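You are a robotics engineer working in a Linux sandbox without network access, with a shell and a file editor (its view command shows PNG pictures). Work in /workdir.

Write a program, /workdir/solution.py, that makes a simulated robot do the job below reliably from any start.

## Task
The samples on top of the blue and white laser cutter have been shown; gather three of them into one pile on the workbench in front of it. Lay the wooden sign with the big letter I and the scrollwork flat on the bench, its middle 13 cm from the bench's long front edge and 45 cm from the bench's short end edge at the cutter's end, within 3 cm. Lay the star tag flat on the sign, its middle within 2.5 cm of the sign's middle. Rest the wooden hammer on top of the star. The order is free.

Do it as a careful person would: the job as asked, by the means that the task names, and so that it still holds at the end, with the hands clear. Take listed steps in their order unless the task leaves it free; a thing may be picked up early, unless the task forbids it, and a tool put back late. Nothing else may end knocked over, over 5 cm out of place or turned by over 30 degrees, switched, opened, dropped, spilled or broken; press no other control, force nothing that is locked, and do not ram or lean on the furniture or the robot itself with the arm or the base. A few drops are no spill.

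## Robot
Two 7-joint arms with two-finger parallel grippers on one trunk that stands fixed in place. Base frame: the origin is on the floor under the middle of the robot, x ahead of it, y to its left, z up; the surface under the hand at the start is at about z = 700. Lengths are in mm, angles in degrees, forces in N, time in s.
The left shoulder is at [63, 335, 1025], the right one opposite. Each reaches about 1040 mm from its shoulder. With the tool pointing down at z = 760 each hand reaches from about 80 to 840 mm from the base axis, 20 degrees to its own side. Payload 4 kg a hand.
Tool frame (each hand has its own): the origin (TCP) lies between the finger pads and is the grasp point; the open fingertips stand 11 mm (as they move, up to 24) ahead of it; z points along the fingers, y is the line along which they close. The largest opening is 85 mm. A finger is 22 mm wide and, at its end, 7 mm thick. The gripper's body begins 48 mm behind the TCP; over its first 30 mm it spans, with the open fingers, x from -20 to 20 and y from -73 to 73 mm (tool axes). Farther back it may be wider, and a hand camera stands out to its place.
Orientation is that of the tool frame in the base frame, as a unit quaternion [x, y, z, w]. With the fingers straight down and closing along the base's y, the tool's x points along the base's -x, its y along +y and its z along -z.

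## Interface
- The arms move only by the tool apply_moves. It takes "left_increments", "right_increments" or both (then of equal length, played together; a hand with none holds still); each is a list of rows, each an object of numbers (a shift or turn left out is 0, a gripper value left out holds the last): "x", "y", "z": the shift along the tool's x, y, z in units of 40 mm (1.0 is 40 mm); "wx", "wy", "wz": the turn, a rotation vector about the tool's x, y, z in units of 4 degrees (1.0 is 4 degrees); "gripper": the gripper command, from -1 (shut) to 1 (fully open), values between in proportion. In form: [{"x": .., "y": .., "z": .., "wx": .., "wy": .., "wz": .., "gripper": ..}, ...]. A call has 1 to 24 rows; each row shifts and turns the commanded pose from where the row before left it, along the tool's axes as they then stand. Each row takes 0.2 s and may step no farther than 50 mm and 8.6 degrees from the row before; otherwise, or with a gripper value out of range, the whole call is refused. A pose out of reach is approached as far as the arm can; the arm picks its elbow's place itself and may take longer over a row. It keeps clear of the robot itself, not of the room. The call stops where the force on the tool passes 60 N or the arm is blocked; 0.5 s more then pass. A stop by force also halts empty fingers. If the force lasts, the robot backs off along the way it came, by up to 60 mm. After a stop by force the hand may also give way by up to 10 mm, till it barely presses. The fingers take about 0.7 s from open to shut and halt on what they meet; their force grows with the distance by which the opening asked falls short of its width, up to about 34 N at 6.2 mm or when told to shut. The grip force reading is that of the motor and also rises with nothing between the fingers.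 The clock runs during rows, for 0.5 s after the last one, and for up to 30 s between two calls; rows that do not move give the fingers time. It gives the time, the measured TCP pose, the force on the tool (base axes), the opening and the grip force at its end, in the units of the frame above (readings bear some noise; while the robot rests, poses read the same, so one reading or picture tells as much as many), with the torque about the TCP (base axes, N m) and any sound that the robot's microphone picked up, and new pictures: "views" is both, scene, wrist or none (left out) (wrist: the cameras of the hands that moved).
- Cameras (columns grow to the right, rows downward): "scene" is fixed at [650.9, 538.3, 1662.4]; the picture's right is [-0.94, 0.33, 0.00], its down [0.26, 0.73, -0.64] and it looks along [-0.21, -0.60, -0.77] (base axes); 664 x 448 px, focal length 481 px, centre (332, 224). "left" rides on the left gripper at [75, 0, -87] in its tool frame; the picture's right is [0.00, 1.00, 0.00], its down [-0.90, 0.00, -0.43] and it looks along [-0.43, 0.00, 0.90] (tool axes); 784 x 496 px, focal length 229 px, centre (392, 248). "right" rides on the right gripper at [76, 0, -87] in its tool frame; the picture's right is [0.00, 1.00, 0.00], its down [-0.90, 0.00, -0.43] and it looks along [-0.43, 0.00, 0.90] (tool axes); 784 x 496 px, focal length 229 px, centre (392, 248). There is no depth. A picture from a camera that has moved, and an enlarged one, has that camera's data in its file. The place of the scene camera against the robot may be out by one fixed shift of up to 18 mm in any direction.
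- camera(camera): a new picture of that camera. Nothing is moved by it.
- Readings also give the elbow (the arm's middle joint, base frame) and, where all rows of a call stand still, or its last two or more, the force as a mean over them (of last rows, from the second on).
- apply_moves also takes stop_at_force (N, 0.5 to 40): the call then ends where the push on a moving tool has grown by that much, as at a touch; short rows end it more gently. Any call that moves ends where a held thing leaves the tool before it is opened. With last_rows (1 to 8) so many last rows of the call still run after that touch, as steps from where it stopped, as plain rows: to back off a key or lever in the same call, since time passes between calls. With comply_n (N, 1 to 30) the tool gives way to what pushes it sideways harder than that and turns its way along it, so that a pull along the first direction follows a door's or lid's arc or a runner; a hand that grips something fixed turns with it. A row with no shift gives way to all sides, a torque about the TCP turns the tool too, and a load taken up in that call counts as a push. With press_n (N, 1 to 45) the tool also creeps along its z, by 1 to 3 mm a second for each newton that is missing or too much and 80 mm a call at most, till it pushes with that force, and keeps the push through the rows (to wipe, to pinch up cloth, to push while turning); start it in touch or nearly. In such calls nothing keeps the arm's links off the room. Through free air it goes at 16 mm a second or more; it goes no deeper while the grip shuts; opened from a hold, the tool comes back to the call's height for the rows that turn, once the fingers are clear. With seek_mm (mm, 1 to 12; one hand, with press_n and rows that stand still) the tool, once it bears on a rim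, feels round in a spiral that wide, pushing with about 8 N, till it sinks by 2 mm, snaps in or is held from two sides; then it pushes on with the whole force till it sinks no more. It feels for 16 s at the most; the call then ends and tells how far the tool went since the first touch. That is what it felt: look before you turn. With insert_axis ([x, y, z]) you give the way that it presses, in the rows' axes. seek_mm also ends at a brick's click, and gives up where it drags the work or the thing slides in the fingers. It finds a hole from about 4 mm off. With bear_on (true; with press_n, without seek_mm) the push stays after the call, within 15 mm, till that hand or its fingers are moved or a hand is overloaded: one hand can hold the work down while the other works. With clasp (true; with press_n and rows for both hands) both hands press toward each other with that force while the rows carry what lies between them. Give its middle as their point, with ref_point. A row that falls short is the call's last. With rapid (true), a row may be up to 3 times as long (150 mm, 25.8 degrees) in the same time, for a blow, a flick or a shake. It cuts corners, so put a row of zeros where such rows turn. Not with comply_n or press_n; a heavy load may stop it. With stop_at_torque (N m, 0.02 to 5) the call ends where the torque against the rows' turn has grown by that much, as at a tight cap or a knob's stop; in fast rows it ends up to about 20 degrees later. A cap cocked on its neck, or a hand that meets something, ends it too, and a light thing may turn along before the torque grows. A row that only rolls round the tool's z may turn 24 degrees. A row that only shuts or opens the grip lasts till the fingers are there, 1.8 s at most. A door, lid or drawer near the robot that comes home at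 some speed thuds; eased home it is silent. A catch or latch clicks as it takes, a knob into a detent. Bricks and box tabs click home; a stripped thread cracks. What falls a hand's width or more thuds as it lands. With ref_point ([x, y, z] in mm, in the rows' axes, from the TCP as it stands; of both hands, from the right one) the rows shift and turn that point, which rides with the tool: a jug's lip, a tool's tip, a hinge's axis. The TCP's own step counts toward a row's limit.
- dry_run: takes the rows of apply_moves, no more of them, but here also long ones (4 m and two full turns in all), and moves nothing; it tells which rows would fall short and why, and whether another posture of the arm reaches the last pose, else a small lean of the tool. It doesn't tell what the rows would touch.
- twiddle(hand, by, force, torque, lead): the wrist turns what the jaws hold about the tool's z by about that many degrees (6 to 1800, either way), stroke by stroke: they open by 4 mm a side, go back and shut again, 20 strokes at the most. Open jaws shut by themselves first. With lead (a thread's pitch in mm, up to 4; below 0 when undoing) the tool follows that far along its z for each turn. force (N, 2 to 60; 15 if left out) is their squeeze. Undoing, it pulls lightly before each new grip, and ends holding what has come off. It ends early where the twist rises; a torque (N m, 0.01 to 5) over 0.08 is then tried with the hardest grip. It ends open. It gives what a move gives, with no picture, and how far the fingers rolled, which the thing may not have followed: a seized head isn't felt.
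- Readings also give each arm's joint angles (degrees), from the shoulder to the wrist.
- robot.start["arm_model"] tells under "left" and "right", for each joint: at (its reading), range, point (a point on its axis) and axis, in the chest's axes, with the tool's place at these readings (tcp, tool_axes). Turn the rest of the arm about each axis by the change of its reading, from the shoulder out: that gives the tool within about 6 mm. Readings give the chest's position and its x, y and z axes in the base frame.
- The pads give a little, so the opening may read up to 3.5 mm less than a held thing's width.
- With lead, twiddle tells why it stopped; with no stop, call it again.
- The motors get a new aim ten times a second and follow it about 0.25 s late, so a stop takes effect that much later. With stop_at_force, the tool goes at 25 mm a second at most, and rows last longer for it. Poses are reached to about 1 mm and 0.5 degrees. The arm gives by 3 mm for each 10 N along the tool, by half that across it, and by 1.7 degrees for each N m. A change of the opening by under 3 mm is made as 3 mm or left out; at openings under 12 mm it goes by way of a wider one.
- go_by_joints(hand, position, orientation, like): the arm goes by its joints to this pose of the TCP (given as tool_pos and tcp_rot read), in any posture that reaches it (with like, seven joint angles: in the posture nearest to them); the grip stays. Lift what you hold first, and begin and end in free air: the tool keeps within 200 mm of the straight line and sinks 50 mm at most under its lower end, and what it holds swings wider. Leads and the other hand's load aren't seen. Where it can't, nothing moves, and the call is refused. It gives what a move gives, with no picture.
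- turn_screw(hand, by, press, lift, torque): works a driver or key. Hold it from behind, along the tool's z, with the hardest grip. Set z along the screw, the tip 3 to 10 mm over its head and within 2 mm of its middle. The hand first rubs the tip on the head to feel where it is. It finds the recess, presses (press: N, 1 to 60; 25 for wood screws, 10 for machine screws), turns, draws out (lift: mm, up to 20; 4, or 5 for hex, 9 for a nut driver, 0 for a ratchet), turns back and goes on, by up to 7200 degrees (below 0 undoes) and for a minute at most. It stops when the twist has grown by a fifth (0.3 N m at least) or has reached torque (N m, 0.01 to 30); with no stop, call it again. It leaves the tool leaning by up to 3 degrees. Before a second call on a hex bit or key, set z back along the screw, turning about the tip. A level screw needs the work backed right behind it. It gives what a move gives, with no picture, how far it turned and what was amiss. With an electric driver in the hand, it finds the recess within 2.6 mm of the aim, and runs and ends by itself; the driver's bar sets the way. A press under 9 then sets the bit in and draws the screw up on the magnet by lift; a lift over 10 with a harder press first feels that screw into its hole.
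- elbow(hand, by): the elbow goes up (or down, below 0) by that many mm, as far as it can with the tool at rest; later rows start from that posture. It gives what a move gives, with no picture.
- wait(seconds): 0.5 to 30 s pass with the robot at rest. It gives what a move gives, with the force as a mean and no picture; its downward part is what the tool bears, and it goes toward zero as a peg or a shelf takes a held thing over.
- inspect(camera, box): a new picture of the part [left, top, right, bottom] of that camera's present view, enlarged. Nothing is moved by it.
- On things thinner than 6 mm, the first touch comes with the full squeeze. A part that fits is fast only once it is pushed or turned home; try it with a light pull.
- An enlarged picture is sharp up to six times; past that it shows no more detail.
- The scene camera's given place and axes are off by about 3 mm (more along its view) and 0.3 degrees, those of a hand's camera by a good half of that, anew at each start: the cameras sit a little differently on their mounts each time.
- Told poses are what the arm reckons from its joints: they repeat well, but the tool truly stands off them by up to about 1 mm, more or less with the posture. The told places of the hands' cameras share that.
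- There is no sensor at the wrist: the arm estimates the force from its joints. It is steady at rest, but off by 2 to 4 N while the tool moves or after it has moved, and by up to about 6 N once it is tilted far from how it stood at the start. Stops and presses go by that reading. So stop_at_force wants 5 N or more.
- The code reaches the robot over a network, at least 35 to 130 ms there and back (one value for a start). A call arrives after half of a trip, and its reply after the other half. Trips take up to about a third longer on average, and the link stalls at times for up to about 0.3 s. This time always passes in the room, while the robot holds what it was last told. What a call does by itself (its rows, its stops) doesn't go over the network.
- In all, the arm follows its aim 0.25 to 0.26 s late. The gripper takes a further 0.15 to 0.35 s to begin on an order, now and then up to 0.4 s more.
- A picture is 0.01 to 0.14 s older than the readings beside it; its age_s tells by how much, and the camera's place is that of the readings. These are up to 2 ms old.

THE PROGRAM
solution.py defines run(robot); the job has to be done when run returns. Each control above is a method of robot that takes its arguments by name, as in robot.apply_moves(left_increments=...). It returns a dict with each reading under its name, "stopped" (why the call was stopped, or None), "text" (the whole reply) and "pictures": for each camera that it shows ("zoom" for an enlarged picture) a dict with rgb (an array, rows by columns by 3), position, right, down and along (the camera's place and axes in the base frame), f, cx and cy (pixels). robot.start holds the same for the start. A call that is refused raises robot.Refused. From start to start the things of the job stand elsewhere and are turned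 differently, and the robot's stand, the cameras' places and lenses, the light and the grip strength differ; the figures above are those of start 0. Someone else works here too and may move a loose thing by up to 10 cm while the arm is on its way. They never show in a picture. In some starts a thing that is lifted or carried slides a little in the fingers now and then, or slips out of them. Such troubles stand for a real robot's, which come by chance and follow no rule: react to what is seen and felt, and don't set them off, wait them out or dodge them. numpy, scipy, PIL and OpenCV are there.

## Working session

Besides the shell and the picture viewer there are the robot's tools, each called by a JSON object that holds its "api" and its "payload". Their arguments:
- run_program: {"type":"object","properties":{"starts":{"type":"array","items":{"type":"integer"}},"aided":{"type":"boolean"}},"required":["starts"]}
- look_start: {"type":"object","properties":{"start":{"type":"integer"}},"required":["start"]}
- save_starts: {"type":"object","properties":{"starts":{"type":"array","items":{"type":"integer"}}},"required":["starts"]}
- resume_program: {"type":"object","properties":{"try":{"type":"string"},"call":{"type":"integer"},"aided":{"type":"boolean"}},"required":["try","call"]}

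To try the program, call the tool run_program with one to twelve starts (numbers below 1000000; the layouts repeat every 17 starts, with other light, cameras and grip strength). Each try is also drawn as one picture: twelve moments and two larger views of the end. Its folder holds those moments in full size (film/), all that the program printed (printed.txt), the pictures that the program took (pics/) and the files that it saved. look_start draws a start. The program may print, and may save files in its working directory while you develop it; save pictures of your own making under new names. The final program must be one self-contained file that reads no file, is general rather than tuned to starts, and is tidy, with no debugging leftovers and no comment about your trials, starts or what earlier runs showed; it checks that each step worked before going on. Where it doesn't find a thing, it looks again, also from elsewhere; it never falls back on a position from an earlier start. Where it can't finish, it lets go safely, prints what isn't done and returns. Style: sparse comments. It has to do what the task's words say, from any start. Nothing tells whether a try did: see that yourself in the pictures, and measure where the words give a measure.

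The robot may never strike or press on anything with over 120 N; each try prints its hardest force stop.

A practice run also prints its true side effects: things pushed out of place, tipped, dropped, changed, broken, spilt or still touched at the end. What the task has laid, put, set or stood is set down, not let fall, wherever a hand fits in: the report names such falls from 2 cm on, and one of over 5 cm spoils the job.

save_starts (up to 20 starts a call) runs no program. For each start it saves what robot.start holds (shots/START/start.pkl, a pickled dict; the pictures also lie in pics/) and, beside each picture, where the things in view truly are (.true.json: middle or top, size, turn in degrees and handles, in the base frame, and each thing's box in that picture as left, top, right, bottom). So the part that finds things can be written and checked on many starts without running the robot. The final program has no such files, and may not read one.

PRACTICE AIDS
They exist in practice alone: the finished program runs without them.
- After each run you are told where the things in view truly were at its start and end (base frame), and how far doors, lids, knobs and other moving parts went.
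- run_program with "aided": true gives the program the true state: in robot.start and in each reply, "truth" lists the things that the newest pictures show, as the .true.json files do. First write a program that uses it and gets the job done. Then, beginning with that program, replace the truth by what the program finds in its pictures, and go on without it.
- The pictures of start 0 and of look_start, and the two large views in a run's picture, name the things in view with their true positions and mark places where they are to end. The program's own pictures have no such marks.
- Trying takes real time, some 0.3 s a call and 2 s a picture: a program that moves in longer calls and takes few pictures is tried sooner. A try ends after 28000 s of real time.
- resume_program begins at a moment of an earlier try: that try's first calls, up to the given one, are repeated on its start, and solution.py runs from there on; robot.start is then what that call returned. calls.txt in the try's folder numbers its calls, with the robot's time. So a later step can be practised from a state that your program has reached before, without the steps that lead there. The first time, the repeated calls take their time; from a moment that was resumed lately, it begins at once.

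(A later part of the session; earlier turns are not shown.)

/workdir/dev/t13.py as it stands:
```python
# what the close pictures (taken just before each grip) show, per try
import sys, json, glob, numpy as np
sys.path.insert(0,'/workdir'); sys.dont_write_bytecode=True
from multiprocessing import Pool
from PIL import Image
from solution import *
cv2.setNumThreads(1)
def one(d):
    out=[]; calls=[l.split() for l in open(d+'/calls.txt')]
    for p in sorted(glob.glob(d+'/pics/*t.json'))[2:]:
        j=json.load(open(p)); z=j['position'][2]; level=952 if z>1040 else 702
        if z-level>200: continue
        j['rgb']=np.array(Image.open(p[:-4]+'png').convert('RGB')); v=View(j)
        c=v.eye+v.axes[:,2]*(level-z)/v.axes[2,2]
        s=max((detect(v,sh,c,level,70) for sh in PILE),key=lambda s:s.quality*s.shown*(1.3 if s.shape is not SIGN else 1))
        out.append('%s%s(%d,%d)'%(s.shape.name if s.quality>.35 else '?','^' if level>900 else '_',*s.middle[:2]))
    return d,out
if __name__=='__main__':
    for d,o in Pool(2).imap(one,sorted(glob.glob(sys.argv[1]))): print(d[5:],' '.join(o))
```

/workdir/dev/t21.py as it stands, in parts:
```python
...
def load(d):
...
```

{"api": "run_program", "payload": {"starts": [95,96,97,98,99,100,101,102,103,104,105,106]}}

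```text
start 95: the program ran to its end; ended at 236 s after 143 calls; force stops 0; side effects: monogram was dropped, not set down; star was dropped, not set down; picture: runs/047_start95/film.png
truly, at the start (base frame, mm): monogram sign middle [719.0, 99.0, 951.0], turned -90.0 degrees; bench front top [360.0, -570.0, 700.0], turned -90.0 degrees; star tag middle [651.0, -174.0, 951.0], turned -90.0 degrees; wooden hammer middle [789.0, 339.0, 959.0], turned 20.0 degrees; laser power switch middle [640.0, -273.0, 952.0], turned to 11.0 degrees (shut -11.0, open 11.0); beam ready key middle [677.0, -239.0, 954.0], slid to -0.0 (shut 0.0, open 3.0); test pulse key middle [677.0, -287.0, 954.0], slid to -0.0 (shut 0.0, open 3.0); pumpkin tag middle [740.0, -75.0, 951.0], turned -90.0 degrees; tube current knob middle [715.0, -289.0, 959.0], turned to 81.0 degrees (shut 0.0, open 270.0); spider cutout middle [748.0, -59.0, 957.0], turned -36.0 degrees; spider cutout middle [747.0, -63.0, 954.0], turned -38.0 degrees; heart tag middle [787.0, -192.0, 960.0], turned -90.0 degrees; heart tag middle [789.0, -186.0, 957.0], turned -87.0 degrees; heart tag middle [789.0, -186.0, 954.0], turned -87.0 degrees; heart tag middle [790.0, -186.0, 951.0], turned -87.0 degrees; board scrap middle [535.0, -132.0, 701.0], turned -90.0 degrees
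truly, at the end (base frame, mm): monogram sign middle [359.0, 154.0, 701.0], turned 117.0 degrees; bench front top [360.0, -570.0, 700.0], turned -90.0 degrees; star tag middle [366.0, 150.0, 704.0], turned -85.0 degrees; wooden hammer middle [358.0, 172.0, 715.0], turned -108.0 degrees; laser power switch middle [640.0, -273.0, 952.0], turned to 11.0 degrees (shut -11.0, open 11.0); test pulse key middle [677.0, -287.0, 954.0], slid to -0.0 (shut 0.0, open 3.0); tube current knob middle [715.0, -289.0, 959.0], turned to 81.0 degrees (shut 0.0, open 270.0); beam ready key middle [677.0, -239.0, 954.0], slid to -0.0 (shut 0.0, open 3.0); design dial middle [550.0, -710.0, 749.0], turned to 50.0 degrees (shut 0.0, open 100.0); white string middle [539.0, 447.0, 701.0]; start key middle [548.0, -767.0, 740.0], slid to -0.0 (shut 0.0, open 3.0); stop key middle [548.0, -805.0, 740.0], slid to -0.0 (shut 0.0, open 3.0); console lead middle [517.0, -335.0, 703.0]; coin middle [700.0, -695.0, 701.0], turned -90.0 degrees
truly, parts that move: laser power switch turns from -11 (shut) to 11 (open) degrees: 11 at the start, 11 to 11 on the way, 11 at the end; beam ready key slides from 0 (shut) to 3 (open) mm: -0 at the start, -0 to -0 on the way, -0 at the end; test pulse key slides from 0 (shut) to 3 (open) mm: -0 at the start, -0 to -0 on the way, -0 at the end; tube current knob turns from 0 (shut) to 270 (open) degrees: 81 at the start, 81 to 81 on the way, 81 at the end; design dial turns from 0 (shut) to 100 (open) degrees: 50 at the start, 50 to 50 on the way, 50 at the end; start key slides from 0 (shut) to 3 (open) mm: -0 at the start, -0 to -0 on the way, -0 at the end; stop key slides from 0 (shut) to 3 (open) mm: -0 at the start, -0 to -0 on the way, -0 at the end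; pump switch turns from -11 (shut) to 11 (open) degrees: -11 at the start, -11 to -11 on the way, -11 at the end
The pile is complete.

start 96: the program ran to its end; ended at 171 s after 91 calls; force stops 0; side effects: none; picture: runs/047_start96/film.png
truly, at the start (base frame, mm): monogram sign middle [669.0, 99.0, 951.0], turned -90.0 degrees; bench front top [310.0, -570.0, 700.0], turned -90.0 degrees; star tag middle [601.0, -174.0, 951.0], turned -90.0 degrees; wooden hammer middle [656.0, 321.0, 959.0], turned -130.0 degrees; pumpkin tag middle [690.0, -75.0, 951.0], turned -90.0 degrees; spider cutout middle [698.0, -59.0, 957.0], turned -36.0 degrees; spider cutout middle [697.0, -63.0, 954.0], turned -38.0 degrees; beam ready key middle [627.0, -239.0, 954.0], slid to -0.0 (shut 0.0, open 3.0); laser power switch middle [590.0, -273.0, 952.0], turned to 11.0 degrees (shut -11.0, open 11.0); test pulse key middle [627.0, -287.0, 954.0], slid to -0.0 (shut 0.0, open 3.0); tube current knob middle [665.0, -289.0, 959.0], turned to 81.0 degrees (shut 0.0, open 270.0); heart tag middle [737.0, -192.0, 960.0], turned -90.0 degrees; laser lid middle [672.0, 153.0, 945.0], turned to -0.0 degrees (shut 0.0, open 100.0); heart tag middle [739.0, -186.0, 957.0], turned -87.0 degrees; heart tag middle [739.0, -186.0, 954.0], turned -87.0 degrees; heart tag middle [740.0, -186.0, 951.0], turned -87.0 degrees
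truly, at the end (base frame, mm): monogram sign middle [308.0, 149.0, 701.0], turned -63.0 degrees; bench front top [310.0, -570.0, 700.0], turned -90.0 degrees; star tag middle [313.0, 146.0, 704.0], turned -132.0 degrees; wooden hammer middle [308.0, 135.0, 715.0], turned 61.0 degrees; test pulse key middle [627.0, -287.0, 954.0], slid to -0.0 (shut 0.0, open 3.0); laser power switch middle [590.0, -273.0, 952.0], turned to 11.0 degrees (shut -11.0, open 11.0); tube current knob middle [665.0, -289.0, 959.0], turned to 81.0 degrees (shut 0.0, open 270.0); beam ready key middle [627.0, -239.0, 954.0], slid to -0.0 (shut 0.0, open 3.0); design dial middle [500.0, -710.0, 749.0], turned to 50.0 degrees (shut 0.0, open 100.0); start key middle [498.0, -767.0, 740.0], slid to -0.0 (shut 0.0, open 3.0); plywood pumpkin face middle [855.0, -305.0, 1041.0], turned -99.0 degrees; pumpkin face cutout middle [856.0, -303.0, 1033.0], turned -98.0 degrees; pumpkin face cutout middle [856.0, -303.0, 1030.0], turned -98.0 degrees; pumpkin face cutout middle [856.0, -303.0, 1027.0], turned -97.0 degrees; pumpkin face cutout middle [856.0, -303.0, 1024.0], turned -98.0 degrees; pumpkin face cutout middle [856.0, -299.0, 1038.0], turned -98.0 degrees
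truly, parts that move: beam ready key slides from 0 (shut) to 3 (open) mm: -0 at the start, -0 to -0 on the way, -0 at the end; laser power switch turns from -11 (shut) to 11 (open) degrees: 11 at the start, 11 to 11 on the way, 11 at the end; test pulse key slides from 0 (shut) to 3 (open) mm: -0 at the start, -0 to -0 on the way, -0 at the end; tube current knob turns from 0 (shut) to 270 (open) degrees: 81 at the start, 81 to 81 on the way, 81 at the end; laser lid turns from 0 (shut) to 100 (open) degrees: -0 at the start, -0 to -0 on the way, -0 at the end; design dial turns from 0 (shut) to 100 (open) degrees: 50 at the start, 50 to 50 on the way, 50 at the end; pump switch turns from -11 (shut) to 11 (open) degrees: -11 at the start, -11 to -11 on the way, -11 at the end; start key slides from 0 (shut) to 3 (open) mm: -0 at the start, -0 to -0 on the way, -0 at the end
The pile is complete.

start 97: the program ran to its end; ended at 254 s after 146 calls; force stops 0; side effects: none; picture: runs/047_start97/film.png
truly, at the start (base frame, mm): monogram sign middle [656.0, 87.0, 951.0], turned -90.0 degrees; bench front top [310.0, -620.0, 700.0], turned -90.0 degrees; star tag middle [601.0, -224.0, 951.0], turned -90.0 degrees; wooden hammer middle [752.0, 285.0, 959.0], turned -13.0 degrees; laser lid middle [672.0, 103.0, 945.0], turned to -0.0 degrees (shut 0.0, open 100.0); laser power switch middle [590.0, -323.0, 952.0], turned to 11.0 degrees (shut -11.0, open 11.0); beam ready key middle [627.0, -289.0, 954.0], slid to -0.0 (shut 0.0, open 3.0); pumpkin tag middle [690.0, -125.0, 951.0], turned -90.0 degrees; test pulse key middle [627.0, -337.0, 954.0], slid to -0.0 (shut 0.0, open 3.0); spider cutout middle [698.0, -109.0, 957.0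], turned -36.0 degrees; spider cutout middle [697.0, -113.0, 954.0], turned -38.0 degrees; tube current knob middle [665.0, -339.0, 959.0], turned to 81.0 degrees (shut 0.0, open 270.0)
truly, at the end (base frame, mm): monogram sign middle [308.0, 98.0, 701.0], turned -51.0 degrees; bench front top [310.0, -620.0, 700.0], turned -90.0 degrees; star tag middle [309.0, 99.0, 704.0], turned 36.0 degrees; wooden hammer middle [318.0, 114.0, 715.0], turned -131.0 degrees; laser power switch middle [590.0, -323.0, 952.0], turned to 11.0 degrees (shut -11.0, open 11.0); test pulse key middle [627.0, -337.0, 954.0], slid to -0.0 (shut 0.0, open 3.0); tube current knob middle [665.0, -339.0, 959.0], turned to 81.0 degrees (shut 0.0, open 270.0); beam ready key middle [627.0, -289.0, 954.0], slid to -0.0 (shut 0.0, open 3.0); plywood pumpkin face middle [855.0, -355.0, 1041.0], turned -99.0 degrees; pumpkin face cutout middle [856.0, -353.0, 1030.0], turned -98.0 degrees; pumpkin face cutout middle [856.0, -353.0, 1027.0], turned -97.0 degrees; pumpkin face cutout middle [856.0, -349.0, 1038.0], turned -98.0 degrees; pumpkin face cutout middle [856.0, -349.0, 1036.0], turned -98.0 degrees; pumpkin face cutout middle [856.0, -352.0, 1021.0], turned -98.0 degrees; pumpkin face cutout middle [856.0, -352.0, 1015.0], turned -97.0 degrees; design dial middle [500.0, -760.0, 749.0], turned to 50.0 degrees (shut 0.0, open 100.0)
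truly, parts that move: laser lid turns from 0 (shut) to 100 (open) degrees: -0 at the start, -0 to -0 on the way, -0 at the end; laser power switch turns from -11 (shut) to 11 (open) degrees: 11 at the start, 11 to 11 on the way, 11 at the end; beam ready key slides from 0 (shut) to 3 (open) mm: -0 at the start, -0 to -0 on the way, -0 at the end; test pulse key slides from 0 (shut) to 3 (open) mm: -0 at the start, -0 to -0 on the way, -0 at the end; tube current knob turns from 0 (shut) to 270 (open) degrees: 81 at the start, 81 to 81 on the way, 81 at the end; design dial turns from 0 (shut) to 100 (open) degrees: 50 at the start, 50 to 50 on the way, 50 at the end
The pile is complete.

start 98: the program ran to its end; ended at 155 s after 83 calls; force stops 0; side effects: none; picture: runs/047_start98/film.png
truly, at the start (base frame, mm): monogram sign middle [719.0, 99.0, 951.0], turned -90.0 degrees; bench front top [360.0, -570.0, 700.0], turned -90.0 degrees; star tag middle [651.0, -174.0, 951.0], turned -90.0 degrees; wooden hammer middle [672.0, 301.0, 959.0], turned -44.0 degrees; laser lid middle [722.0, 153.0, 945.0], turned to -0.0 degrees (shut 0.0, open 100.0); laser power switch middle [640.0, -273.0, 952.0], turned to 11.0 degrees (shut -11.0, open 11.0); beam ready key middle [677.0, -239.0, 954.0], slid to -0.0 (shut 0.0, open 3.0); test pulse key middle [677.0, -287.0, 954.0], slid to -0.0 (shut 0.0, open 3.0)
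truly, at the end (base frame, mm): monogram sign middle [365.0, 141.0, 701.0], turned -26.0 degrees; bench front top [360.0, -570.0, 700.0], turned -90.0 degrees; star tag middle [368.0, 136.0, 704.0], turned -133.0 degrees; wooden hammer middle [349.0, 138.0, 715.0], turned -12.0 degrees; laser power switch middle [640.0, -273.0, 952.0], turned to 11.0 degrees (shut -11.0, open 11.0); test pulse key middle [677.0, -287.0, 954.0], slid to -0.0 (shut 0.0, open 3.0); tube current knob middle [715.0, -289.0, 959.0], turned to 81.0 degrees (shut 0.0, open 270.0); beam ready key middle [677.0, -239.0, 954.0], slid to -0.0 (shut 0.0, open 3.0); design dial middle [550.0, -710.0, 749.0], turned to 50.0 degrees (shut 0.0, open 100.0); start key middle [548.0, -767.0, 740.0], slid to -0.0 (shut 0.0, open 3.0); stop key middle [548.0, -805.0, 740.0], slid to -0.0 (shut 0.0, open 3.0); console lead middle [517.0, -335.0, 703.0]; coin middle [700.0, -695.0, 701.0], turned -90.0 degrees
truly, parts that move: laser lid turns from 0 (shut) to 100 (open) degrees: -0 at the start, -0 to -0 on the way, -0 at the end; laser power switch turns from -11 (shut) to 11 (open) degrees: 11 at the start, 11 to 11 on the way, 11 at the end; beam ready key slides from 0 (shut) to 3 (open) mm: -0 at the start, -0 to -0 on the way, -0 at the end; test pulse key slides from 0 (shut) to 3 (open) mm: -0 at the start, -0 to -0 on the way, -0 at the end; tube current knob turns from 0 (shut) to 270 (open) degrees: 81 at the start, 81 to 81 on the way, 81 at the end; design dial turns from 0 (shut) to 100 (open) degrees: 50 at the start, 50 to 50 on the way, 50 at the end; start key slides from 0 (shut) to 3 (open) mm: -0 at the start, -0 to -0 on the way, -0 at the end; stop key slides from 0 (shut) to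 3 (open) mm: -0 at the start, -0 to -0 on the way, -0 at the end
The pile is complete.

start 99: the program ran to its end; ended at 188 s after 106 calls; force stops 0; side effects: none; picture: runs/047_start99/film.png
truly, at the start (base frame, mm): monogram sign middle [769.0, -1.0, 951.0], turned -90.0 degrees; bench front top [410.0, -670.0, 700.0], turned -90.0 degrees; star tag middle [701.0, -274.0, 951.0], turned -90.0 degrees; wooden hammer middle [740.0, 185.0, 959.0], turned -159.0 degrees; laser power switch middle [690.0, -373.0, 952.0], turned to 11.0 degrees (shut -11.0, open 11.0); beam ready key middle [726.0, -339.0, 954.0], slid to -0.0 (shut 0.0, open 3.0); pumpkin tag middle [790.0, -175.0, 951.0], turned -90.0 degrees; spider cutout middle [798.0, -159.0, 957.0], turned -36.0 degrees; spider cutout middle [797.0, -163.0, 954.0], turned -38.0 degrees; laser lid middle [772.0, 53.0, 945.0], turned to -0.0 degrees (shut 0.0, open 100.0); test pulse key middle [727.0, -387.0, 954.0], slid to -0.0 (shut 0.0, open 3.0); tube current knob middle [764.0, -389.0, 959.0], turned to 81.0 degrees (shut 0.0, open 270.0)
truly, at the end (base frame, mm): monogram sign middle [408.0, 50.0, 701.0], turned -150.0 degrees; bench front top [410.0, -670.0, 700.0], turned -90.0 degrees; star tag middle [410.0, 53.0, 704.0], turned 12.0 degrees; wooden hammer middle [408.0, 28.0, 715.0], turned 61.0 degrees; laser power switch middle [690.0, -373.0, 952.0], turned to 11.0 degrees (shut -11.0, open 11.0); test pulse key middle [727.0, -387.0, 954.0], slid to -0.0 (shut 0.0, open 3.0); tube current knob middle [764.0, -389.0, 959.0], turned to 81.0 degrees (shut 0.0, open 270.0); beam ready key middle [726.0, -339.0, 954.0], slid to -0.0 (shut 0.0, open 3.0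); console lead middle [567.0, -435.0, 703.0]; design dial middle [600.0, -810.0, 749.0], turned to 50.0 degrees (shut 0.0, open 100.0); heart tag middle [837.0, -292.0, 960.0], turned -90.0 degrees; heart tag middle [839.0, -286.0, 957.0], turned -87.0 degrees
truly, parts that move: laser power switch turns from -11 (shut) to 11 (open) degrees: 11 at the start, 11 to 11 on the way, 11 at the end; beam ready key slides from 0 (shut) to 3 (open) mm: -0 at the start, -0 to -0 on the way, -0 at the end; laser lid turns from 0 (shut) to 100 (open) degrees: -0 at the start, -0 to -0 on the way, -0 at the end; test pulse key slides from 0 (shut) to 3 (open) mm: -0 at the start, -0 to -0 on the way, -0 at the end; tube current knob turns from 0 (shut) to 270 (open) degrees: 81 at the start, 81 to 81 on the way, 81 at the end; design dial turns from 0 (shut) to 100 (open) degrees: 50 at the start, 50 to 50 on the way, 50 at the end
The pile is complete.

start 100: the program ran to its end; ended at 162 s after 87 calls; force stops 0; side effects: none; picture: runs/047_start100/film.png
truly, at the start (base frame, mm): monogram sign middle [722.0, 126.0, 951.0], turned -90.0 degrees; bench front top [410.0, -570.0, 700.0], turned -90.0 degrees; star tag middle [701.0, -174.0, 951.0], turned -90.0 degrees; wooden hammer middle [858.0, 319.0, 959.0], turned 162.0 degrees; laser power switch middle [690.0, -273.0, 952.0], turned to 11.0 degrees (shut -11.0, open 11.0); beam ready key middle [727.0, -239.0, 954.0], slid to -0.0 (shut 0.0, open 3.0); test pulse key middle [727.0, -287.0, 954.0], slid to -0.0 (shut 0.0, open 3.0); pumpkin tag middle [790.0, -75.0, 951.0], turned -90.0 degrees; tube current knob middle [765.0, -289.0, 959.0], turned to 81.0 degrees (shut 0.0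, open 270.0); spider cutout middle [798.0, -59.0, 957.0], turned -36.0 degrees; spider cutout middle [797.0, -63.0, 954.0], turned -38.0 degrees; laser lid middle [772.0, 153.0, 945.0], turned to -0.0 degrees (shut 0.0, open 100.0); heart tag middle [837.0, -192.0, 960.0], turned -90.0 degrees; heart tag middle [839.0, -186.0, 957.0], turned -87.0 degrees; heart tag middle [839.0, -186.0, 954.0], turned -87.0 degrees; heart tag middle [840.0, -186.0, 951.0], turned -87.0 degrees
truly, at the end (base frame, mm): monogram sign middle [412.0, 148.0, 701.0], turned -51.0 degrees; bench front top [410.0, -570.0, 700.0], turned -90.0 degrees; star tag middle [413.0, 154.0, 704.0], turned 12.0 degrees; wooden hammer middle [410.0, 127.0, 715.0], turned 60.0 degrees; laser power switch middle [690.0, -273.0, 952.0], turned to 11.0 degrees (shut -11.0, open 11.0); test pulse key middle [727.0, -287.0, 954.0], slid to -0.0 (shut 0.0, open 3.0); tube current knob middle [765.0, -289.0, 959.0], turned to 81.0 degrees (shut 0.0, open 270.0); design dial middle [600.0, -710.0, 749.0], turned to 50.0 degrees (shut 0.0, open 100.0); beam ready key middle [727.0, -239.0, 954.0], slid to -0.0 (shut 0.0, open 3.0); white string middle [589.0, 447.0, 701.0]; start key middle [598.0, -767.0, 740.0], slid to -0.0 (shut 0.0, open 3.0); console lead middle [567.0, -335.0, 703.0]; stop key middle [598.0, -805.0, 740.0], slid to -0.0 (shut 0.0, open 3.0)
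truly, parts that move: laser power switch turns from -11 (shut) to 11 (open) degrees: 11 at the start, 11 to 11 on the way, 11 at the end; beam ready key slides from 0 (shut) to 3 (open) mm: -0 at the start, -0 to -0 on the way, -0 at the end; test pulse key slides from 0 (shut) to 3 (open) mm: -0 at the start, -0 to -0 on the way, -0 at the end; tube current knob turns from 0 (shut) to 270 (open) degrees: 81 at the start, 81 to 81 on the way, 81 at the end; laser lid turns from 0 (shut) to 100 (open) degrees: -0 at the start, -0 to -0 on the way, -0 at the end; design dial turns from 0 (shut) to 100 (open) degrees: 50 at the start, 50 to 50 on the way, 50 at the end; start key slides from 0 (shut) to 3 (open) mm: -0 at the start, -0 to -0 on the way, -0 at the end; stop key slides from 0 (shut) to 3 (open) mm: -0 at the start, -0 to -0 on the way, -0 at the end
The pile is complete.

start 101: the program ran to its end; ended at 148 s after 85 calls; force stops 0; side effects: none; picture: runs/047_start101/film.png
truly, at the start (base frame, mm): monogram sign middle [719.0, 49.0, 951.0], turned -90.0 degrees; bench front top [360.0, -620.0, 700.0], turned -90.0 degrees; star tag middle [651.0, -224.0, 951.0], turned -90.0 degrees; wooden hammer middle [652.0, 224.0, 959.0], turned 165.0 degrees; laser power switch middle [640.0, -323.0, 952.0], turned to 11.0 degrees (shut -11.0, open 11.0); beam ready key middle [677.0, -289.0, 954.0], slid to -0.0 (shut 0.0, open 3.0); test pulse key middle [677.0, -337.0, 954.0], slid to -0.0 (shut 0.0, open 3.0); pumpkin tag middle [740.0, -125.0, 951.0], turned -90.0 degrees; spider cutout middle [748.0, -109.0, 957.0], turned -36.0 degrees; spider cutout middle [747.0, -113.0, 954.0], turned -38.0 degrees; laser lid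 middle [722.0, 103.0, 945.0], turned to -0.0 degrees (shut 0.0, open 100.0); tube current knob middle [715.0, -339.0, 959.0], turned to 81.0 degrees (shut 0.0, open 270.0); heart tag middle [787.0, -242.0, 960.0], turned -90.0 degrees; heart tag middle [789.0, -236.0, 957.0], turned -87.0 degrees; heart tag middle [789.0, -236.0, 954.0], turned -87.0 degrees; heart tag middle [790.0, -236.0, 951.0], turned -87.0 degrees
truly, at the end (base frame, mm): monogram sign middle [361.0, 95.0, 701.0], turned -52.0 degrees; bench front top [360.0, -620.0, 700.0], turned -90.0 degrees; star tag middle [365.0, 94.0, 704.0], turned -120.0 degrees; wooden hammer middle [384.0, 93.0, 715.0], turned 145.0 degrees; laser power switch middle [640.0, -323.0, 952.0], turned to 11.0 degrees (shut -11.0, open 11.0); test pulse key middle [677.0, -337.0, 954.0], slid to -0.0 (shut 0.0, open 3.0); tube current knob middle [715.0, -339.0, 959.0], turned to 81.0 degrees (shut 0.0, open 270.0); beam ready key middle [677.0, -289.0, 954.0], slid to -0.0 (shut 0.0, open 3.0); design dial middle [550.0, -760.0, 749.0], turned to 50.0 degrees (shut 0.0, open 100.0); console lead middle [517.0, -385.0, 703.0]; heart tag middle [787.0, -242.0, 960.0], turned -90.0 degrees; heart tag middle [789.0, -236.0, 957.0], turned -87.0 degrees; start key middle [548.0, -817.0, 740.0], slid to -0.0 (shut 0.0, open 3.0)
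truly, parts that move: laser power switch turns from -11 (shut) to 11 (open) degrees: 11 at the start, 11 to 11 on the way, 11 at the end; beam ready key slides from 0 (shut) to 3 (open) mm: -0 at the start, -0 to -0 on the way, -0 at the end; test pulse key slides from 0 (shut) to 3 (open) mm: -0 at the start, -0 to -0 on the way, -0 at the end; laser lid turns from 0 (shut) to 100 (open) degrees: -0 at the start, -0 to -0 on the way, -0 at the end; tube current knob turns from 0 (shut) to 270 (open) degrees: 81 at the start, 81 to 81 on the way, 81 at the end; design dial turns from 0 (shut) to 100 (open) degrees: 50 at the start, 50 to 50 on the way, 50 at the end; start key slides from 0 (shut) to 3 (open) mm: -0 at the start, -0 to -0 on the way, -0 at the end
The pile is complete.

start 102: the program ran to its end; ended at 160 s after 84 calls; force stops 0; side effects: none; picture: runs/047_start102/film.png
truly, at the start (base frame, mm): monogram sign middle [719.0, 49.0, 951.0], turned -90.0 degrees; bench front top [360.0, -620.0, 700.0], turned -90.0 degrees; star tag middle [651.0, -224.0, 951.0], turned -90.0 degrees; wooden hammer middle [700.0, 221.0, 959.0], turned 29.0 degrees; laser power switch middle [640.0, -323.0, 952.0], turned to 11.0 degrees (shut -11.0, open 11.0); laser lid middle [722.0, 103.0, 945.0], turned to -0.0 degrees (shut 0.0, open 100.0); beam ready key middle [677.0, -289.0, 954.0], slid to -0.0 (shut 0.0, open 3.0); pumpkin tag middle [740.0, -125.0, 951.0], turned -90.0 degrees; spider cutout middle [748.0, -109.0, 957.0], turned -36.0 degrees; spider cutout middle [747.0, -113.0, 954.0], turned -38.0 degrees; test pulse key middle [677.0, -337.0, 954.0], slid to -0.0 (shut 0.0, open 3.0)
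truly, at the end (base frame, mm): monogram sign middle [360.0, 96.0, 701.0], turned -51.0 degrees; bench front top [360.0, -620.0, 700.0], turned -90.0 degrees; star tag middle [362.0, 90.0, 704.0], turned -121.0 degrees; wooden hammer middle [367.0, 110.0, 715.0], turned -143.0 degrees; laser power switch middle [640.0, -323.0, 952.0], turned to 11.0 degrees (shut -11.0, open 11.0); test pulse key middle [677.0, -337.0, 954.0], slid to -0.0 (shut 0.0, open 3.0); tube current knob middle [715.0, -339.0, 959.0], turned to 81.0 degrees (shut 0.0, open 270.0); beam ready key middle [677.0, -289.0, 954.0], slid to -0.0 (shut 0.0, open 3.0); design dial middle [550.0, -760.0, 749.0], turned to 50.0 degrees (shut 0.0, open 100.0); white string middle [539.0, 397.0, 701.0]; console lead middle [517.0, -385.0, 703.0]; heart tag middle [787.0, -242.0, 960.0], turned -90.0 degrees; start key middle [548.0, -817.0, 740.0], slid to -0.0 (shut 0.0, open 3.0); heart tag middle [789.0, -236.0, 957.0], turned -87.0 degrees
truly, parts that move: laser power switch turns from -11 (shut) to 11 (open) degrees: 11 at the start, 11 to 11 on the way, 11 at the end; laser lid turns from 0 (shut) to 100 (open) degrees: -0 at the start, -0 to -0 on the way, -0 at the end; beam ready key slides from 0 (shut) to 3 (open) mm: -0 at the start, -0 to -0 on the way, -0 at the end; test pulse key slides from 0 (shut) to 3 (open) mm: -0 at the start, -0 to -0 on the way, -0 at the end; tube current knob turns from 0 (shut) to 270 (open) degrees: 81 at the start, 81 to 81 on the way, 81 at the end; design dial turns from 0 (shut) to 100 (open) degrees: 50 at the start, 50 to 50 on the way, 50 at the end; start key slides from 0 (shut) to 3 (open) mm: -0 at the start, -0 to -0 on the way, -0 at the end
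The pile is complete.

start 103: the program ran to its end; ended at 162 s after 86 calls; force stops 0; side effects: none; picture: runs/047_start103/film.png
truly, at the start (base frame, mm): monogram sign middle [769.0, 49.0, 951.0], turned -90.0 degrees; bench front top [410.0, -620.0, 700.0], turned -90.0 degrees; star tag middle [701.0, -224.0, 951.0], turned -90.0 degrees; wooden hammer middle [775.0, 279.0, 959.0], turned -15.0 degrees
truly, at the end (base frame, mm): monogram sign middle [409.0, 92.0, 701.0], turned -50.0 degrees; bench front top [410.0, -620.0, 700.0], turned -90.0 degrees; star tag middle [409.0, 95.0, 704.0], turned 11.0 degrees; wooden hammer middle [401.0, 102.0, 715.0], turned -84.0 degrees; laser power switch middle [690.0, -323.0, 952.0], turned to 11.0 degrees (shut -11.0, open 11.0); test pulse key middle [727.0, -337.0, 954.0], slid to -0.0 (shut 0.0, open 3.0); tube current knob middle [765.0, -339.0, 959.0], turned to 81.0 degrees (shut 0.0, open 270.0); beam ready key middle [727.0, -289.0, 954.0], slid to -0.0 (shut 0.0, open 3.0); design dial middle [600.0, -760.0, 749.0], turned to 50.0 degrees (shut 0.0, open 100.0); console lead middle [567.0, -385.0, 703.0]; start key middle [598.0, -817.0, 740.0], slid to -0.0 (shut 0.0, open 3.0)
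truly, parts that move: laser power switch turns from -11 (shut) to 11 (open) degrees: 11 at the start, 11 to 11 on the way, 11 at the end; test pulse key slides from 0 (shut) to 3 (open) mm: -0 at the start, -0 to -0 on the way, -0 at the end; tube current knob turns from 0 (shut) to 270 (open) degrees: 81 at the start, 81 to 81 on the way, 81 at the end; beam ready key slides from 0 (shut) to 3 (open) mm: -0 at the start, -0 to -0 on the way, -0 at the end; design dial turns from 0 (shut) to 100 (open) degrees: 50 at the start, 50 to 50 on the way, 50 at the end; start key slides from 0 (shut) to 3 (open) mm: -0 at the start, -0 to -0 on the way, -0 at the end; laser lid turns from 0 (shut) to 100 (open) degrees: -0 at the start, -0 to -0 on the way, -0 at the end
The pile is complete.

start 104: the program ran to its end; ended at 180 s after 95 calls; force stops 0; side effects: none; picture: runs/047_start104/film.png
truly, at the start (base frame, mm): monogram sign middle [669.0, -1.0, 951.0], turned -90.0 degrees; bench front top [310.0, -670.0, 700.0], turned -90.0 degrees; star tag middle [601.0, -273.0, 951.0], turned -90.0 degrees; wooden hammer middle [640.0, 188.0, 959.0], turned 11.0 degrees; laser power switch middle [590.0, -373.0, 952.0], turned to 11.0 degrees (shut -11.0, open 11.0); beam ready key middle [627.0, -339.0, 954.0], slid to -0.0 (shut 0.0, open 3.0); pumpkin tag middle [690.0, -175.0, 951.0], turned -90.0 degrees; laser lid middle [672.0, 53.0, 945.0], turned to -0.0 degrees (shut 0.0, open 100.0); spider cutout middle [698.0, -159.0, 957.0], turned -35.0 degrees; spider cutout middle [697.0, -162.0, 954.0], turned -38.0 degrees; test pulse key middle [627.0, -387.0, 954.0], slid to -0.0 (shut 0.0, open 3.0); tube current knob middle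 [665.0, -389.0, 959.0], turned to 81.0 degrees (shut 0.0, open 270.0); heart tag middle [737.0, -292.0, 960.0], turned -90.0 degrees; heart tag middle [739.0, -286.0, 957.0], turned -87.0 degrees; heart tag middle [739.0, -286.0, 954.0], turned -87.0 degrees; heart tag middle [740.0, -286.0, 951.0], turned -87.0 degrees
truly, at the end (base frame, mm): monogram sign middle [308.0, 40.0, 701.0], turned -61.0 degrees; bench front top [310.0, -670.0, 700.0], turned -90.0 degrees; star tag middle [311.0, 35.0, 704.0], turned -133.0 degrees; wooden hammer middle [322.0, 54.0, 715.0], turned -157.0 degrees; laser power switch middle [590.0, -373.0, 952.0], turned to 11.0 degrees (shut -11.0, open 11.0); test pulse key middle [627.0, -387.0, 954.0], slid to -0.0 (shut 0.0, open 3.0); tube current knob middle [665.0, -389.0, 959.0], turned to 81.0 degrees (shut 0.0, open 270.0); beam ready key middle [627.0, -339.0, 954.0], slid to -0.0 (shut 0.0, open 3.0); ammeter needle middle [670.0, -330.0, 953.0], turned to 0.0 degrees (shut 0.0, open 84.0); plywood pumpkin face middle [855.0, -405.0, 1041.0], turned -99.0 degrees; heart tag middle [737.0, -292.0, 960.0], turned -90.0 degrees; pumpkin face cutout middle [856.0, -399.0, 1038.0], turned -98.0 degrees; heart tag middle [739.0, -286.0, 957.0], turned -87.0 degrees; console lead middle [467.0, -435.0, 703.0]; design dial middle [500.0, -810.0, 749.0], turned to 50.0 degrees (shut 0.0, open 100.0); pumpkin tag middle [690.0, -175.0, 951.0], turned -90.0 degrees
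truly, parts that move: laser power switch turns from -11 (shut) to 11 (open) degrees: 11 at the start, 11 to 11 on the way, 11 at the end; beam ready key slides from 0 (shut) to 3 (open) mm: -0 at the start, -0 to -0 on the way, -0 at the end; laser lid turns from 0 (shut) to 100 (open) degrees: -0 at the start, -0 to -0 on the way, -0 at the end; test pulse key slides from 0 (shut) to 3 (open) mm: -0 at the start, -0 to -0 on the way, -0 at the end; tube current knob turns from 0 (shut) to 270 (open) degrees: 81 at the start, 81 to 81 on the way, 81 at the end; ammeter needle turns from 0 (shut) to 84 (open) degrees: 0 at the start, 0 to 0 on the way, 0 at the end; design dial turns from 0 (shut) to 100 (open) degrees: 50 at the start, 50 to 50 on the way, 50 at the end
The pile is complete.

start 105: the program ran to its end; ended at 204 s after 125 calls; force stops 0; side effects: none; picture: runs/047_start105/film.png
truly, at the start (base frame, mm): monogram sign middle [669.0, 99.0, 951.0], turned -90.0 degrees; bench front top [310.0, -570.0, 700.0], turned -90.0 degrees; star tag middle [601.0, -174.0, 951.0], turned -90.0 degrees; wooden hammer middle [626.0, 317.0, 959.0], turned 105.0 degrees; laser power switch middle [590.0, -273.0, 952.0], turned to 11.0 degrees (shut -11.0, open 11.0); beam ready key middle [627.0, -239.0, 954.0], slid to -0.0 (shut 0.0, open 3.0); pumpkin tag middle [690.0, -75.0, 951.0], turned -90.0 degrees; spider cutout middle [698.0, -59.0, 957.0], turned -36.0 degrees; spider cutout middle [697.0, -63.0, 954.0], turned -38.0 degrees; test pulse key middle [627.0, -287.0, 954.0], slid to -0.0 (shut 0.0, open 3.0); tube current knob middle [665.0, -289.0, 959.0], turned to 81.0 degrees (shut 0.0, open 270.0); laser lid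 middle [672.0, 153.0, 945.0], turned to -0.0 degrees (shut 0.0, open 100.0)
truly, at the end (base frame, mm): monogram sign middle [309.0, 146.0, 701.0], turned -76.0 degrees; bench front top [310.0, -570.0, 700.0], turned -90.0 degrees; star tag middle [315.0, 144.0, 704.0], turned 23.0 degrees; wooden hammer middle [306.0, 132.0, 715.0], turned 48.0 degrees; test pulse key middle [627.0, -287.0, 954.0], slid to -0.0 (shut 0.0, open 3.0); laser power switch middle [590.0, -273.0, 952.0], turned to 11.0 degrees (shut -11.0, open 11.0); tube current knob middle [665.0, -289.0, 959.0], turned to 81.0 degrees (shut 0.0, open 270.0); beam ready key middle [627.0, -239.0, 954.0], slid to -0.0 (shut 0.0, open 3.0); design dial middle [500.0, -710.0, 749.0], turned to 50.0 degrees (shut 0.0, open 100.0); start key middle [498.0, -767.0, 740.0], slid to -0.0 (shut 0.0, open 3.0); stop key middle [498.0, -805.0, 740.0], slid to -0.0 (shut 0.0, open 3.0); coin middle [650.0, -695.0, 701.0], turned -90.0 degrees; console lead middle [467.0, -335.0, 703.0]; heart tag middle [737.0, -192.0, 960.0], turned -90.0 degrees; laser lid middle [672.0, 153.0, 945.0], turned to -0.0 degrees (shut 0.0, open 100.0); heart tag middle [739.0, -186.0, 957.0], turned -87.0 degrees
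truly, parts that move: laser power switch turns from -11 (shut) to 11 (open) degrees: 11 at the start, 11 to 11 on the way, 11 at the end; beam ready key slides from 0 (shut) to 3 (open) mm: -0 at the start, -0 to -0 on the way, -0 at the end; test pulse key slides from 0 (shut) to 3 (open) mm: -0 at the start, -0 to -0 on the way, -0 at the end; tube current knob turns from 0 (shut) to 270 (open) degrees: 81 at the start, 81 to 81 on the way, 81 at the end; laser lid turns from 0 (shut) to 100 (open) degrees: -0 at the start, -0 to -0 on the way, -0 at the end; design dial turns from 0 (shut) to 100 (open) degrees: 50 at the start, 50 to 50 on the way, 50 at the end; start key slides from 0 (shut) to 3 (open) mm: -0 at the start, -0 to -0 on the way, -0 at the end; pump switch turns from -11 (shut) to 11 (open) degrees: -11 at the start, -11 to -11 on the way, -11 at the end
The pile is complete.

start 106: the program ran to its end; ended at 166 s after 88 calls; force stops 0; side effects: none; picture: runs/047_start106/film.png
truly, at the start (base frame, mm): monogram sign middle [719.0, 49.0, 951.0], turned -90.0 degrees; bench front top [360.0, -620.0, 700.0], turned -90.0 degrees; star tag middle [651.0, -224.0, 951.0], turned -90.0 degrees; wooden hammer middle [657.0, 253.0, 959.0], turned 39.0 degrees; laser lid middle [722.0, 103.0, 945.0], turned to -0.0 degrees (shut 0.0, open 100.0); laser power switch middle [640.0, -323.0, 952.0], turned to 11.0 degrees (shut -11.0, open 11.0); pumpkin tag middle [740.0, -125.0, 951.0], turned -90.0 degrees; beam ready key middle [677.0, -289.0, 954.0], slid to -0.0 (shut 0.0, open 3.0); spider cutout middle [748.0, -109.0, 957.0], turned -36.0 degrees; spider cutout middle [747.0, -113.0, 954.0], turned -38.0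 degrees; test pulse key middle [677.0, -337.0, 954.0], slid to -0.0 (shut 0.0, open 3.0)
truly, at the end (base frame, mm): monogram sign middle [356.0, 91.0, 701.0], turned -50.0 degrees; bench front top [360.0, -620.0, 700.0], turned -90.0 degrees; star tag middle [354.0, 97.0, 704.0], turned 36.0 degrees; wooden hammer middle [341.0, 78.0, 715.0], turned 13.0 degrees; laser power switch middle [640.0, -323.0, 952.0], turned to 11.0 degrees (shut -11.0, open 11.0); test pulse key middle [677.0, -337.0, 954.0], slid to -0.0 (shut 0.0, open 3.0); tube current knob middle [715.0, -339.0, 959.0], turned to 81.0 degrees (shut 0.0, open 270.0); beam ready key middle [677.0, -289.0, 954.0], slid to -0.0 (shut 0.0, open 3.0); design dial middle [550.0, -760.0, 749.0], turned to 50.0 degrees (shut 0.0, open 100.0); console lead middle [517.0, -385.0, 703.0]; heart tag middle [787.0, -242.0, 960.0], turned -90.0 degrees; start key middle [548.0, -817.0, 740.0], slid to -0.0 (shut 0.0, open 3.0); heart tag middle [789.0, -236.0, 957.0], turned -87.0 degrees
truly, parts that move: laser lid turns from 0 (shut) to 100 (open) degrees: -0 at the start, -0 to -0 on the way, -0 at the end; laser power switch turns from -11 (shut) to 11 (open) degrees: 11 at the start, 11 to 11 on the way, 11 at the end; beam ready key slides from 0 (shut) to 3 (open) mm: -0 at the start, -0 to -0 on the way, -0 at the end; test pulse key slides from 0 (shut) to 3 (open) mm: -0 at the start, -0 to -0 on the way, -0 at the end; tube current knob turns from 0 (shut) to 270 (open) degrees: 81 at the start, 81 to 81 on the way, 81 at the end; design dial turns from 0 (shut) to 100 (open) degrees: 50 at the start, 50 to 50 on the way, 50 at the end; start key slides from 0 (shut) to 3 (open) mm: -0 at the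 start, -0 to -0 on the way, -0 at the end
The pile is complete.
```

```bash
cd /workdir && python3 dev/t13.py 'runs/047_*'; md5sum solution.py
```

```text
047_start100 sign^(721,125) star^(695,-167) hammer^(854,311)
047_start101 sign^(720,47) star^(643,-221) hammer^(649,216)
047_start102 sign^(721,49) star^(644,-223) hammer^(697,229)
047_start103 sign^(766,48) star^(694,-221) hammer^(774,285)
047_start104 ?^(667,-3) star^(592,-269) ?^(627,121) hammer^(628,118)
047_start105 sign^(669,99) sign^(671,102) star^(595,-169) star_(397,-52) hammer^(619,316)
047_start106 sign^(719,50) star^(646,-221) hammer^(651,258)
047_start95 sign^(718,99) sign^(718,103) sign_(418,-3) star^(644,-170) star_(365,-3) hammer^(785,345)
047_start96 sign^(670,98) star^(594,-170) hammer^(662,317)
047_start97 sign^(656,87) sign^(613,117) sign^(618,114) star^(592,-221) hammer^(755,292) hammer^(676,302)
047_start98 sign^(721,98) star^(644,-173) hammer^(679,304)
047_start99 sign^(770,0) sign_(461,-107) star^(694,-273) hammer^(742,179)
503a2c67d74b900da6437bd77f801ee2  solution.py
```

View /workdir/runs/047_start95/film.png

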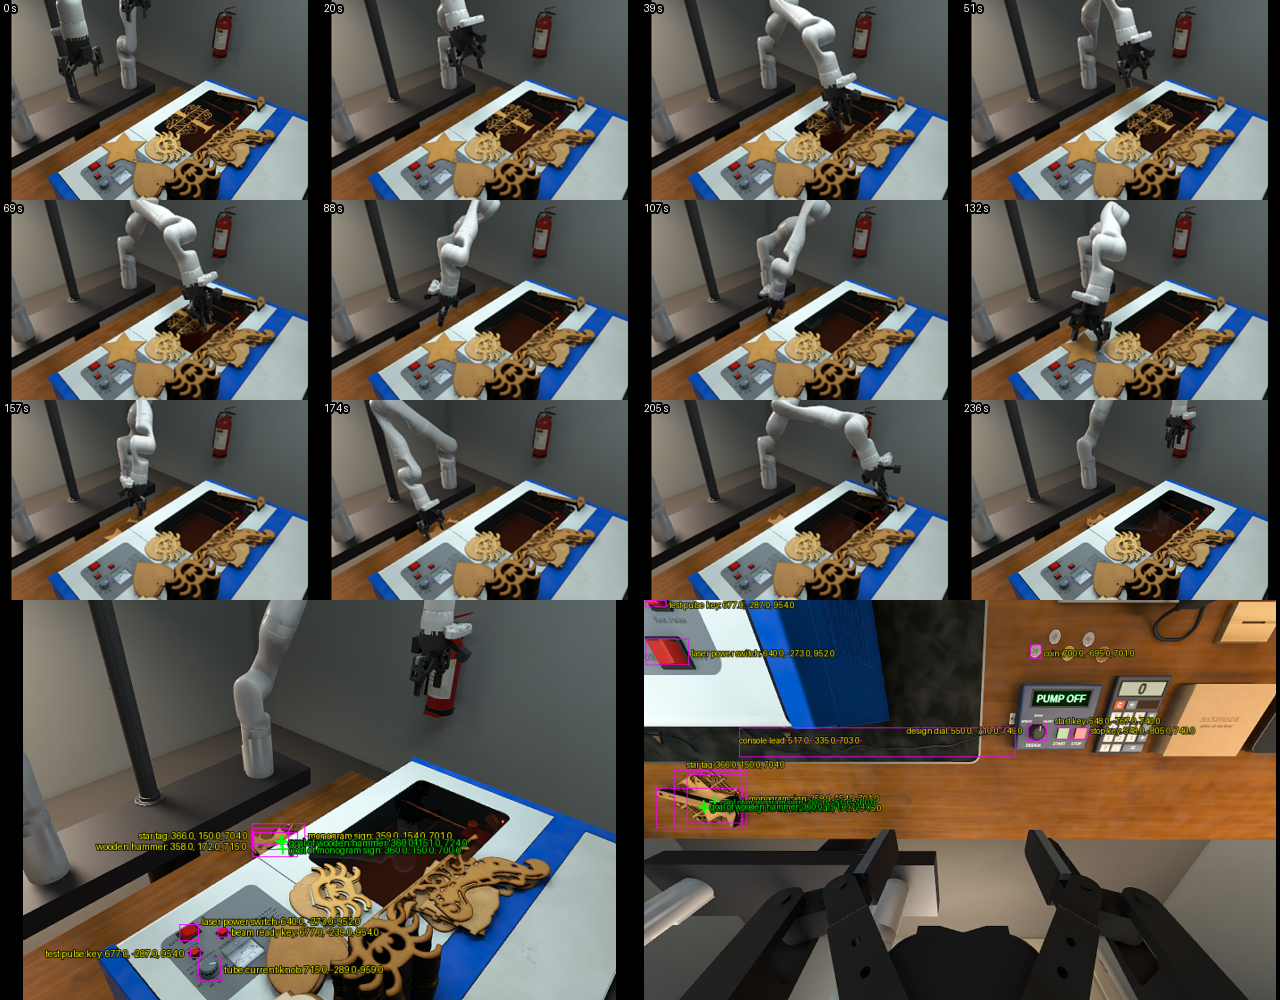

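```bash
cd /workdir && python3 - <<'EOF'
import numpy as np, glob, os, json
R={95:((360,-570),(359,154),(366,150)),96:((310,-570),(308,149),(313,146)),97:((310,-620),(308,98),(309,99)),98:((360,-570),(365,141),(368,136)),99:((410,-670),(408,50),(410,53)),100:((410,-570),(412,148),(413,154)),101:((360,-620),(361,95),(365,94)),102:((360,-620),(360,96),(362,90)),103:((410,-620),(409,92),(409,95)),104:((310,-670),(308,40),(311,35)),105:((310,-570),(309,146),(315,144)),106:((360,-620),(356,91),(354,97))}
for k,(b,s,t) in R.items():
    g=np.array(b)+(0,720)
    ps=sorted(glob.glob(f'runs/047_start{k}/pics/*t.json'))[2:]
    n=[int(os.path.basename(p)[:3]) for p in ps]; z=[json.load(open(p))['position'][2] for p in ps]
    close=[(a,b-a) for a,b,h in zip(n,n[1:],z) if h-(952 if h>1040 else 702)<200]
    print(k,'sign %.1f star %.1f'%(np.linalg.norm(g-s),np.linalg.norm(np.subtract(s,t))),'calls after each close picture',[c[1] for c in close])
EOF
cmp solution.py dev/final_v5.py && cmp solution.py runs/047_start106/solution.py && echo same
grep -n -i -E 'open\(|import os|pickle|truth|debug|trial|TODO|start [0-9]' solution.py; grep -n 'print(' solution.py; ls -a
python3 - <<'EOF'
import ast,re
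s=open('/workdir/solution.py').read(); t=ast.parse(s)
names=[n.name for n in ast.walk(t) if isinstance(n,(ast.FunctionDef,ast.ClassDef))]+[a.asname or a.name for n in ast.walk(t) if isinstance(n,(ast.Import,ast.ImportFrom)) for a in n.names]+re.findall(r'\b[A-Z][A-Z_]{2,}\b',s)
print('unused:',{n for n in names if len(re.findall(r'\b%s\b'%n,s))<2})
EOF
```

```text
95 sign 4.1 star 8.1 calls after each close picture [19, 20, 23, 21, 22, 22]
96 sign 2.2 star 5.8 calls after each close picture [25, 24, 32]
97 sign 2.8 star 1.4 calls after each close picture [17, 18, 24, 23, 19, 25]
98 sign 10.3 star 5.8 calls after each close picture [26, 26, 24]
99 sign 2.0 star 3.6 calls after each close picture [20, 23, 23, 24]
100 sign 2.8 star 6.1 calls after each close picture [26, 25, 23]
101 sign 5.1 star 4.1 calls after each close picture [24, 25, 26]
102 sign 4.0 star 6.3 calls after each close picture [26, 26, 24]
103 sign 8.1 star 3.0 calls after each close picture [25, 24, 23]
104 sign 10.2 star 5.8 calls after each close picture [28, 24, 3, 24]
105 sign 4.1 star 6.3 calls after each close picture [19, 25, 19, 22, 23]
106 sign 9.8 star 6.3 calls after each close picture [26, 25, 25]
same
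1288:            print(f"Stopped: {reason}")
1290:    print(f"Not done: {', '.join(missing)} not in place." if missing else "The pile is complete.")
.
..
dev
pics
runs
shots
solution.py
start0
view
unused: {'CC_STAT_AREA', 'RETR_LIST', 'TCP', 'CHAIN_APPROX_NONE', 'run', 'MORPH_OPEN', 'INTER_LINEAR'}
```

View /workdir/runs/047_start105/film.png

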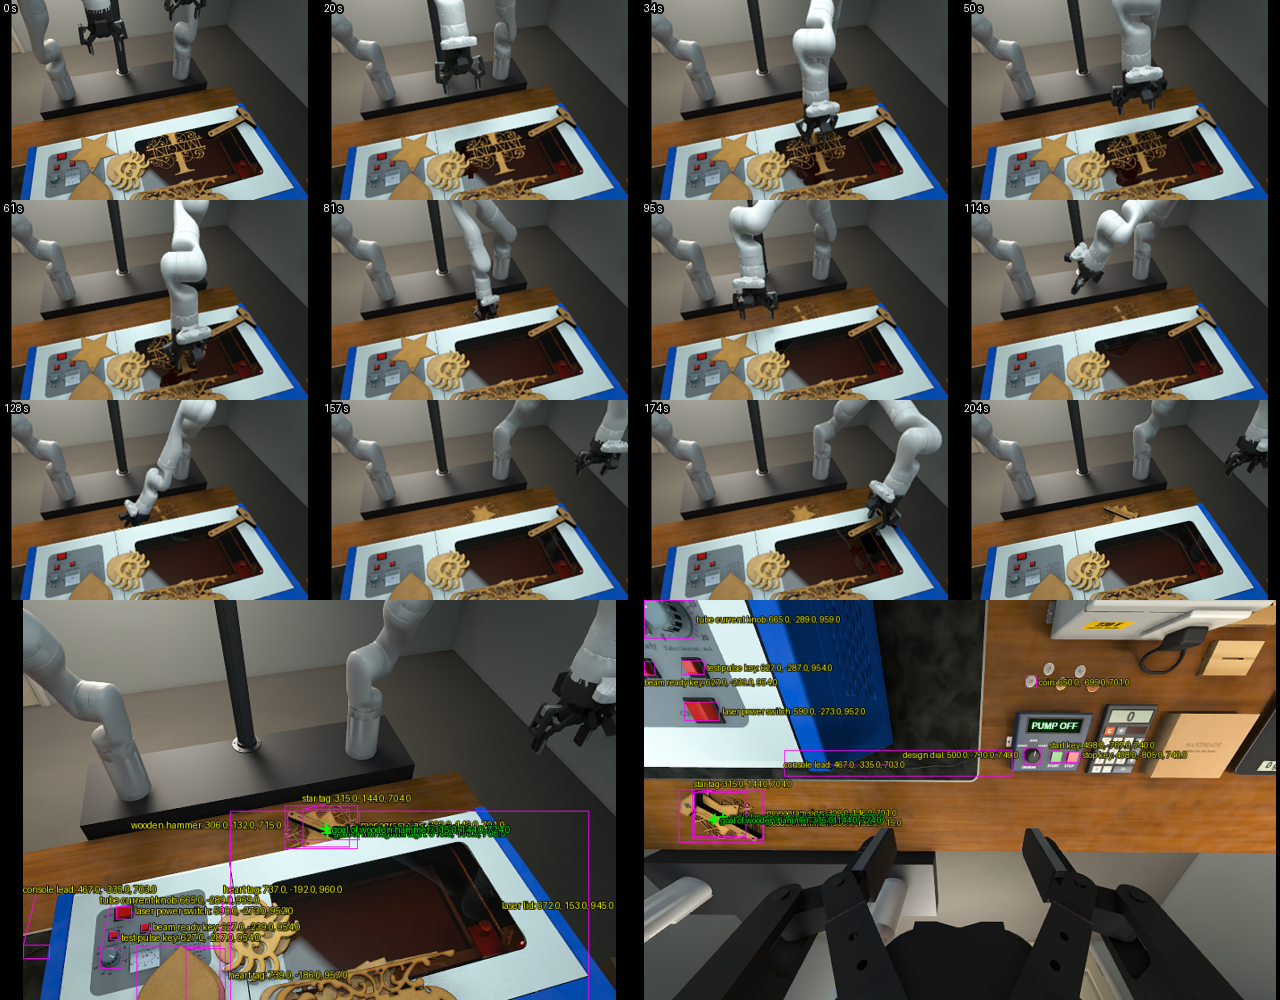

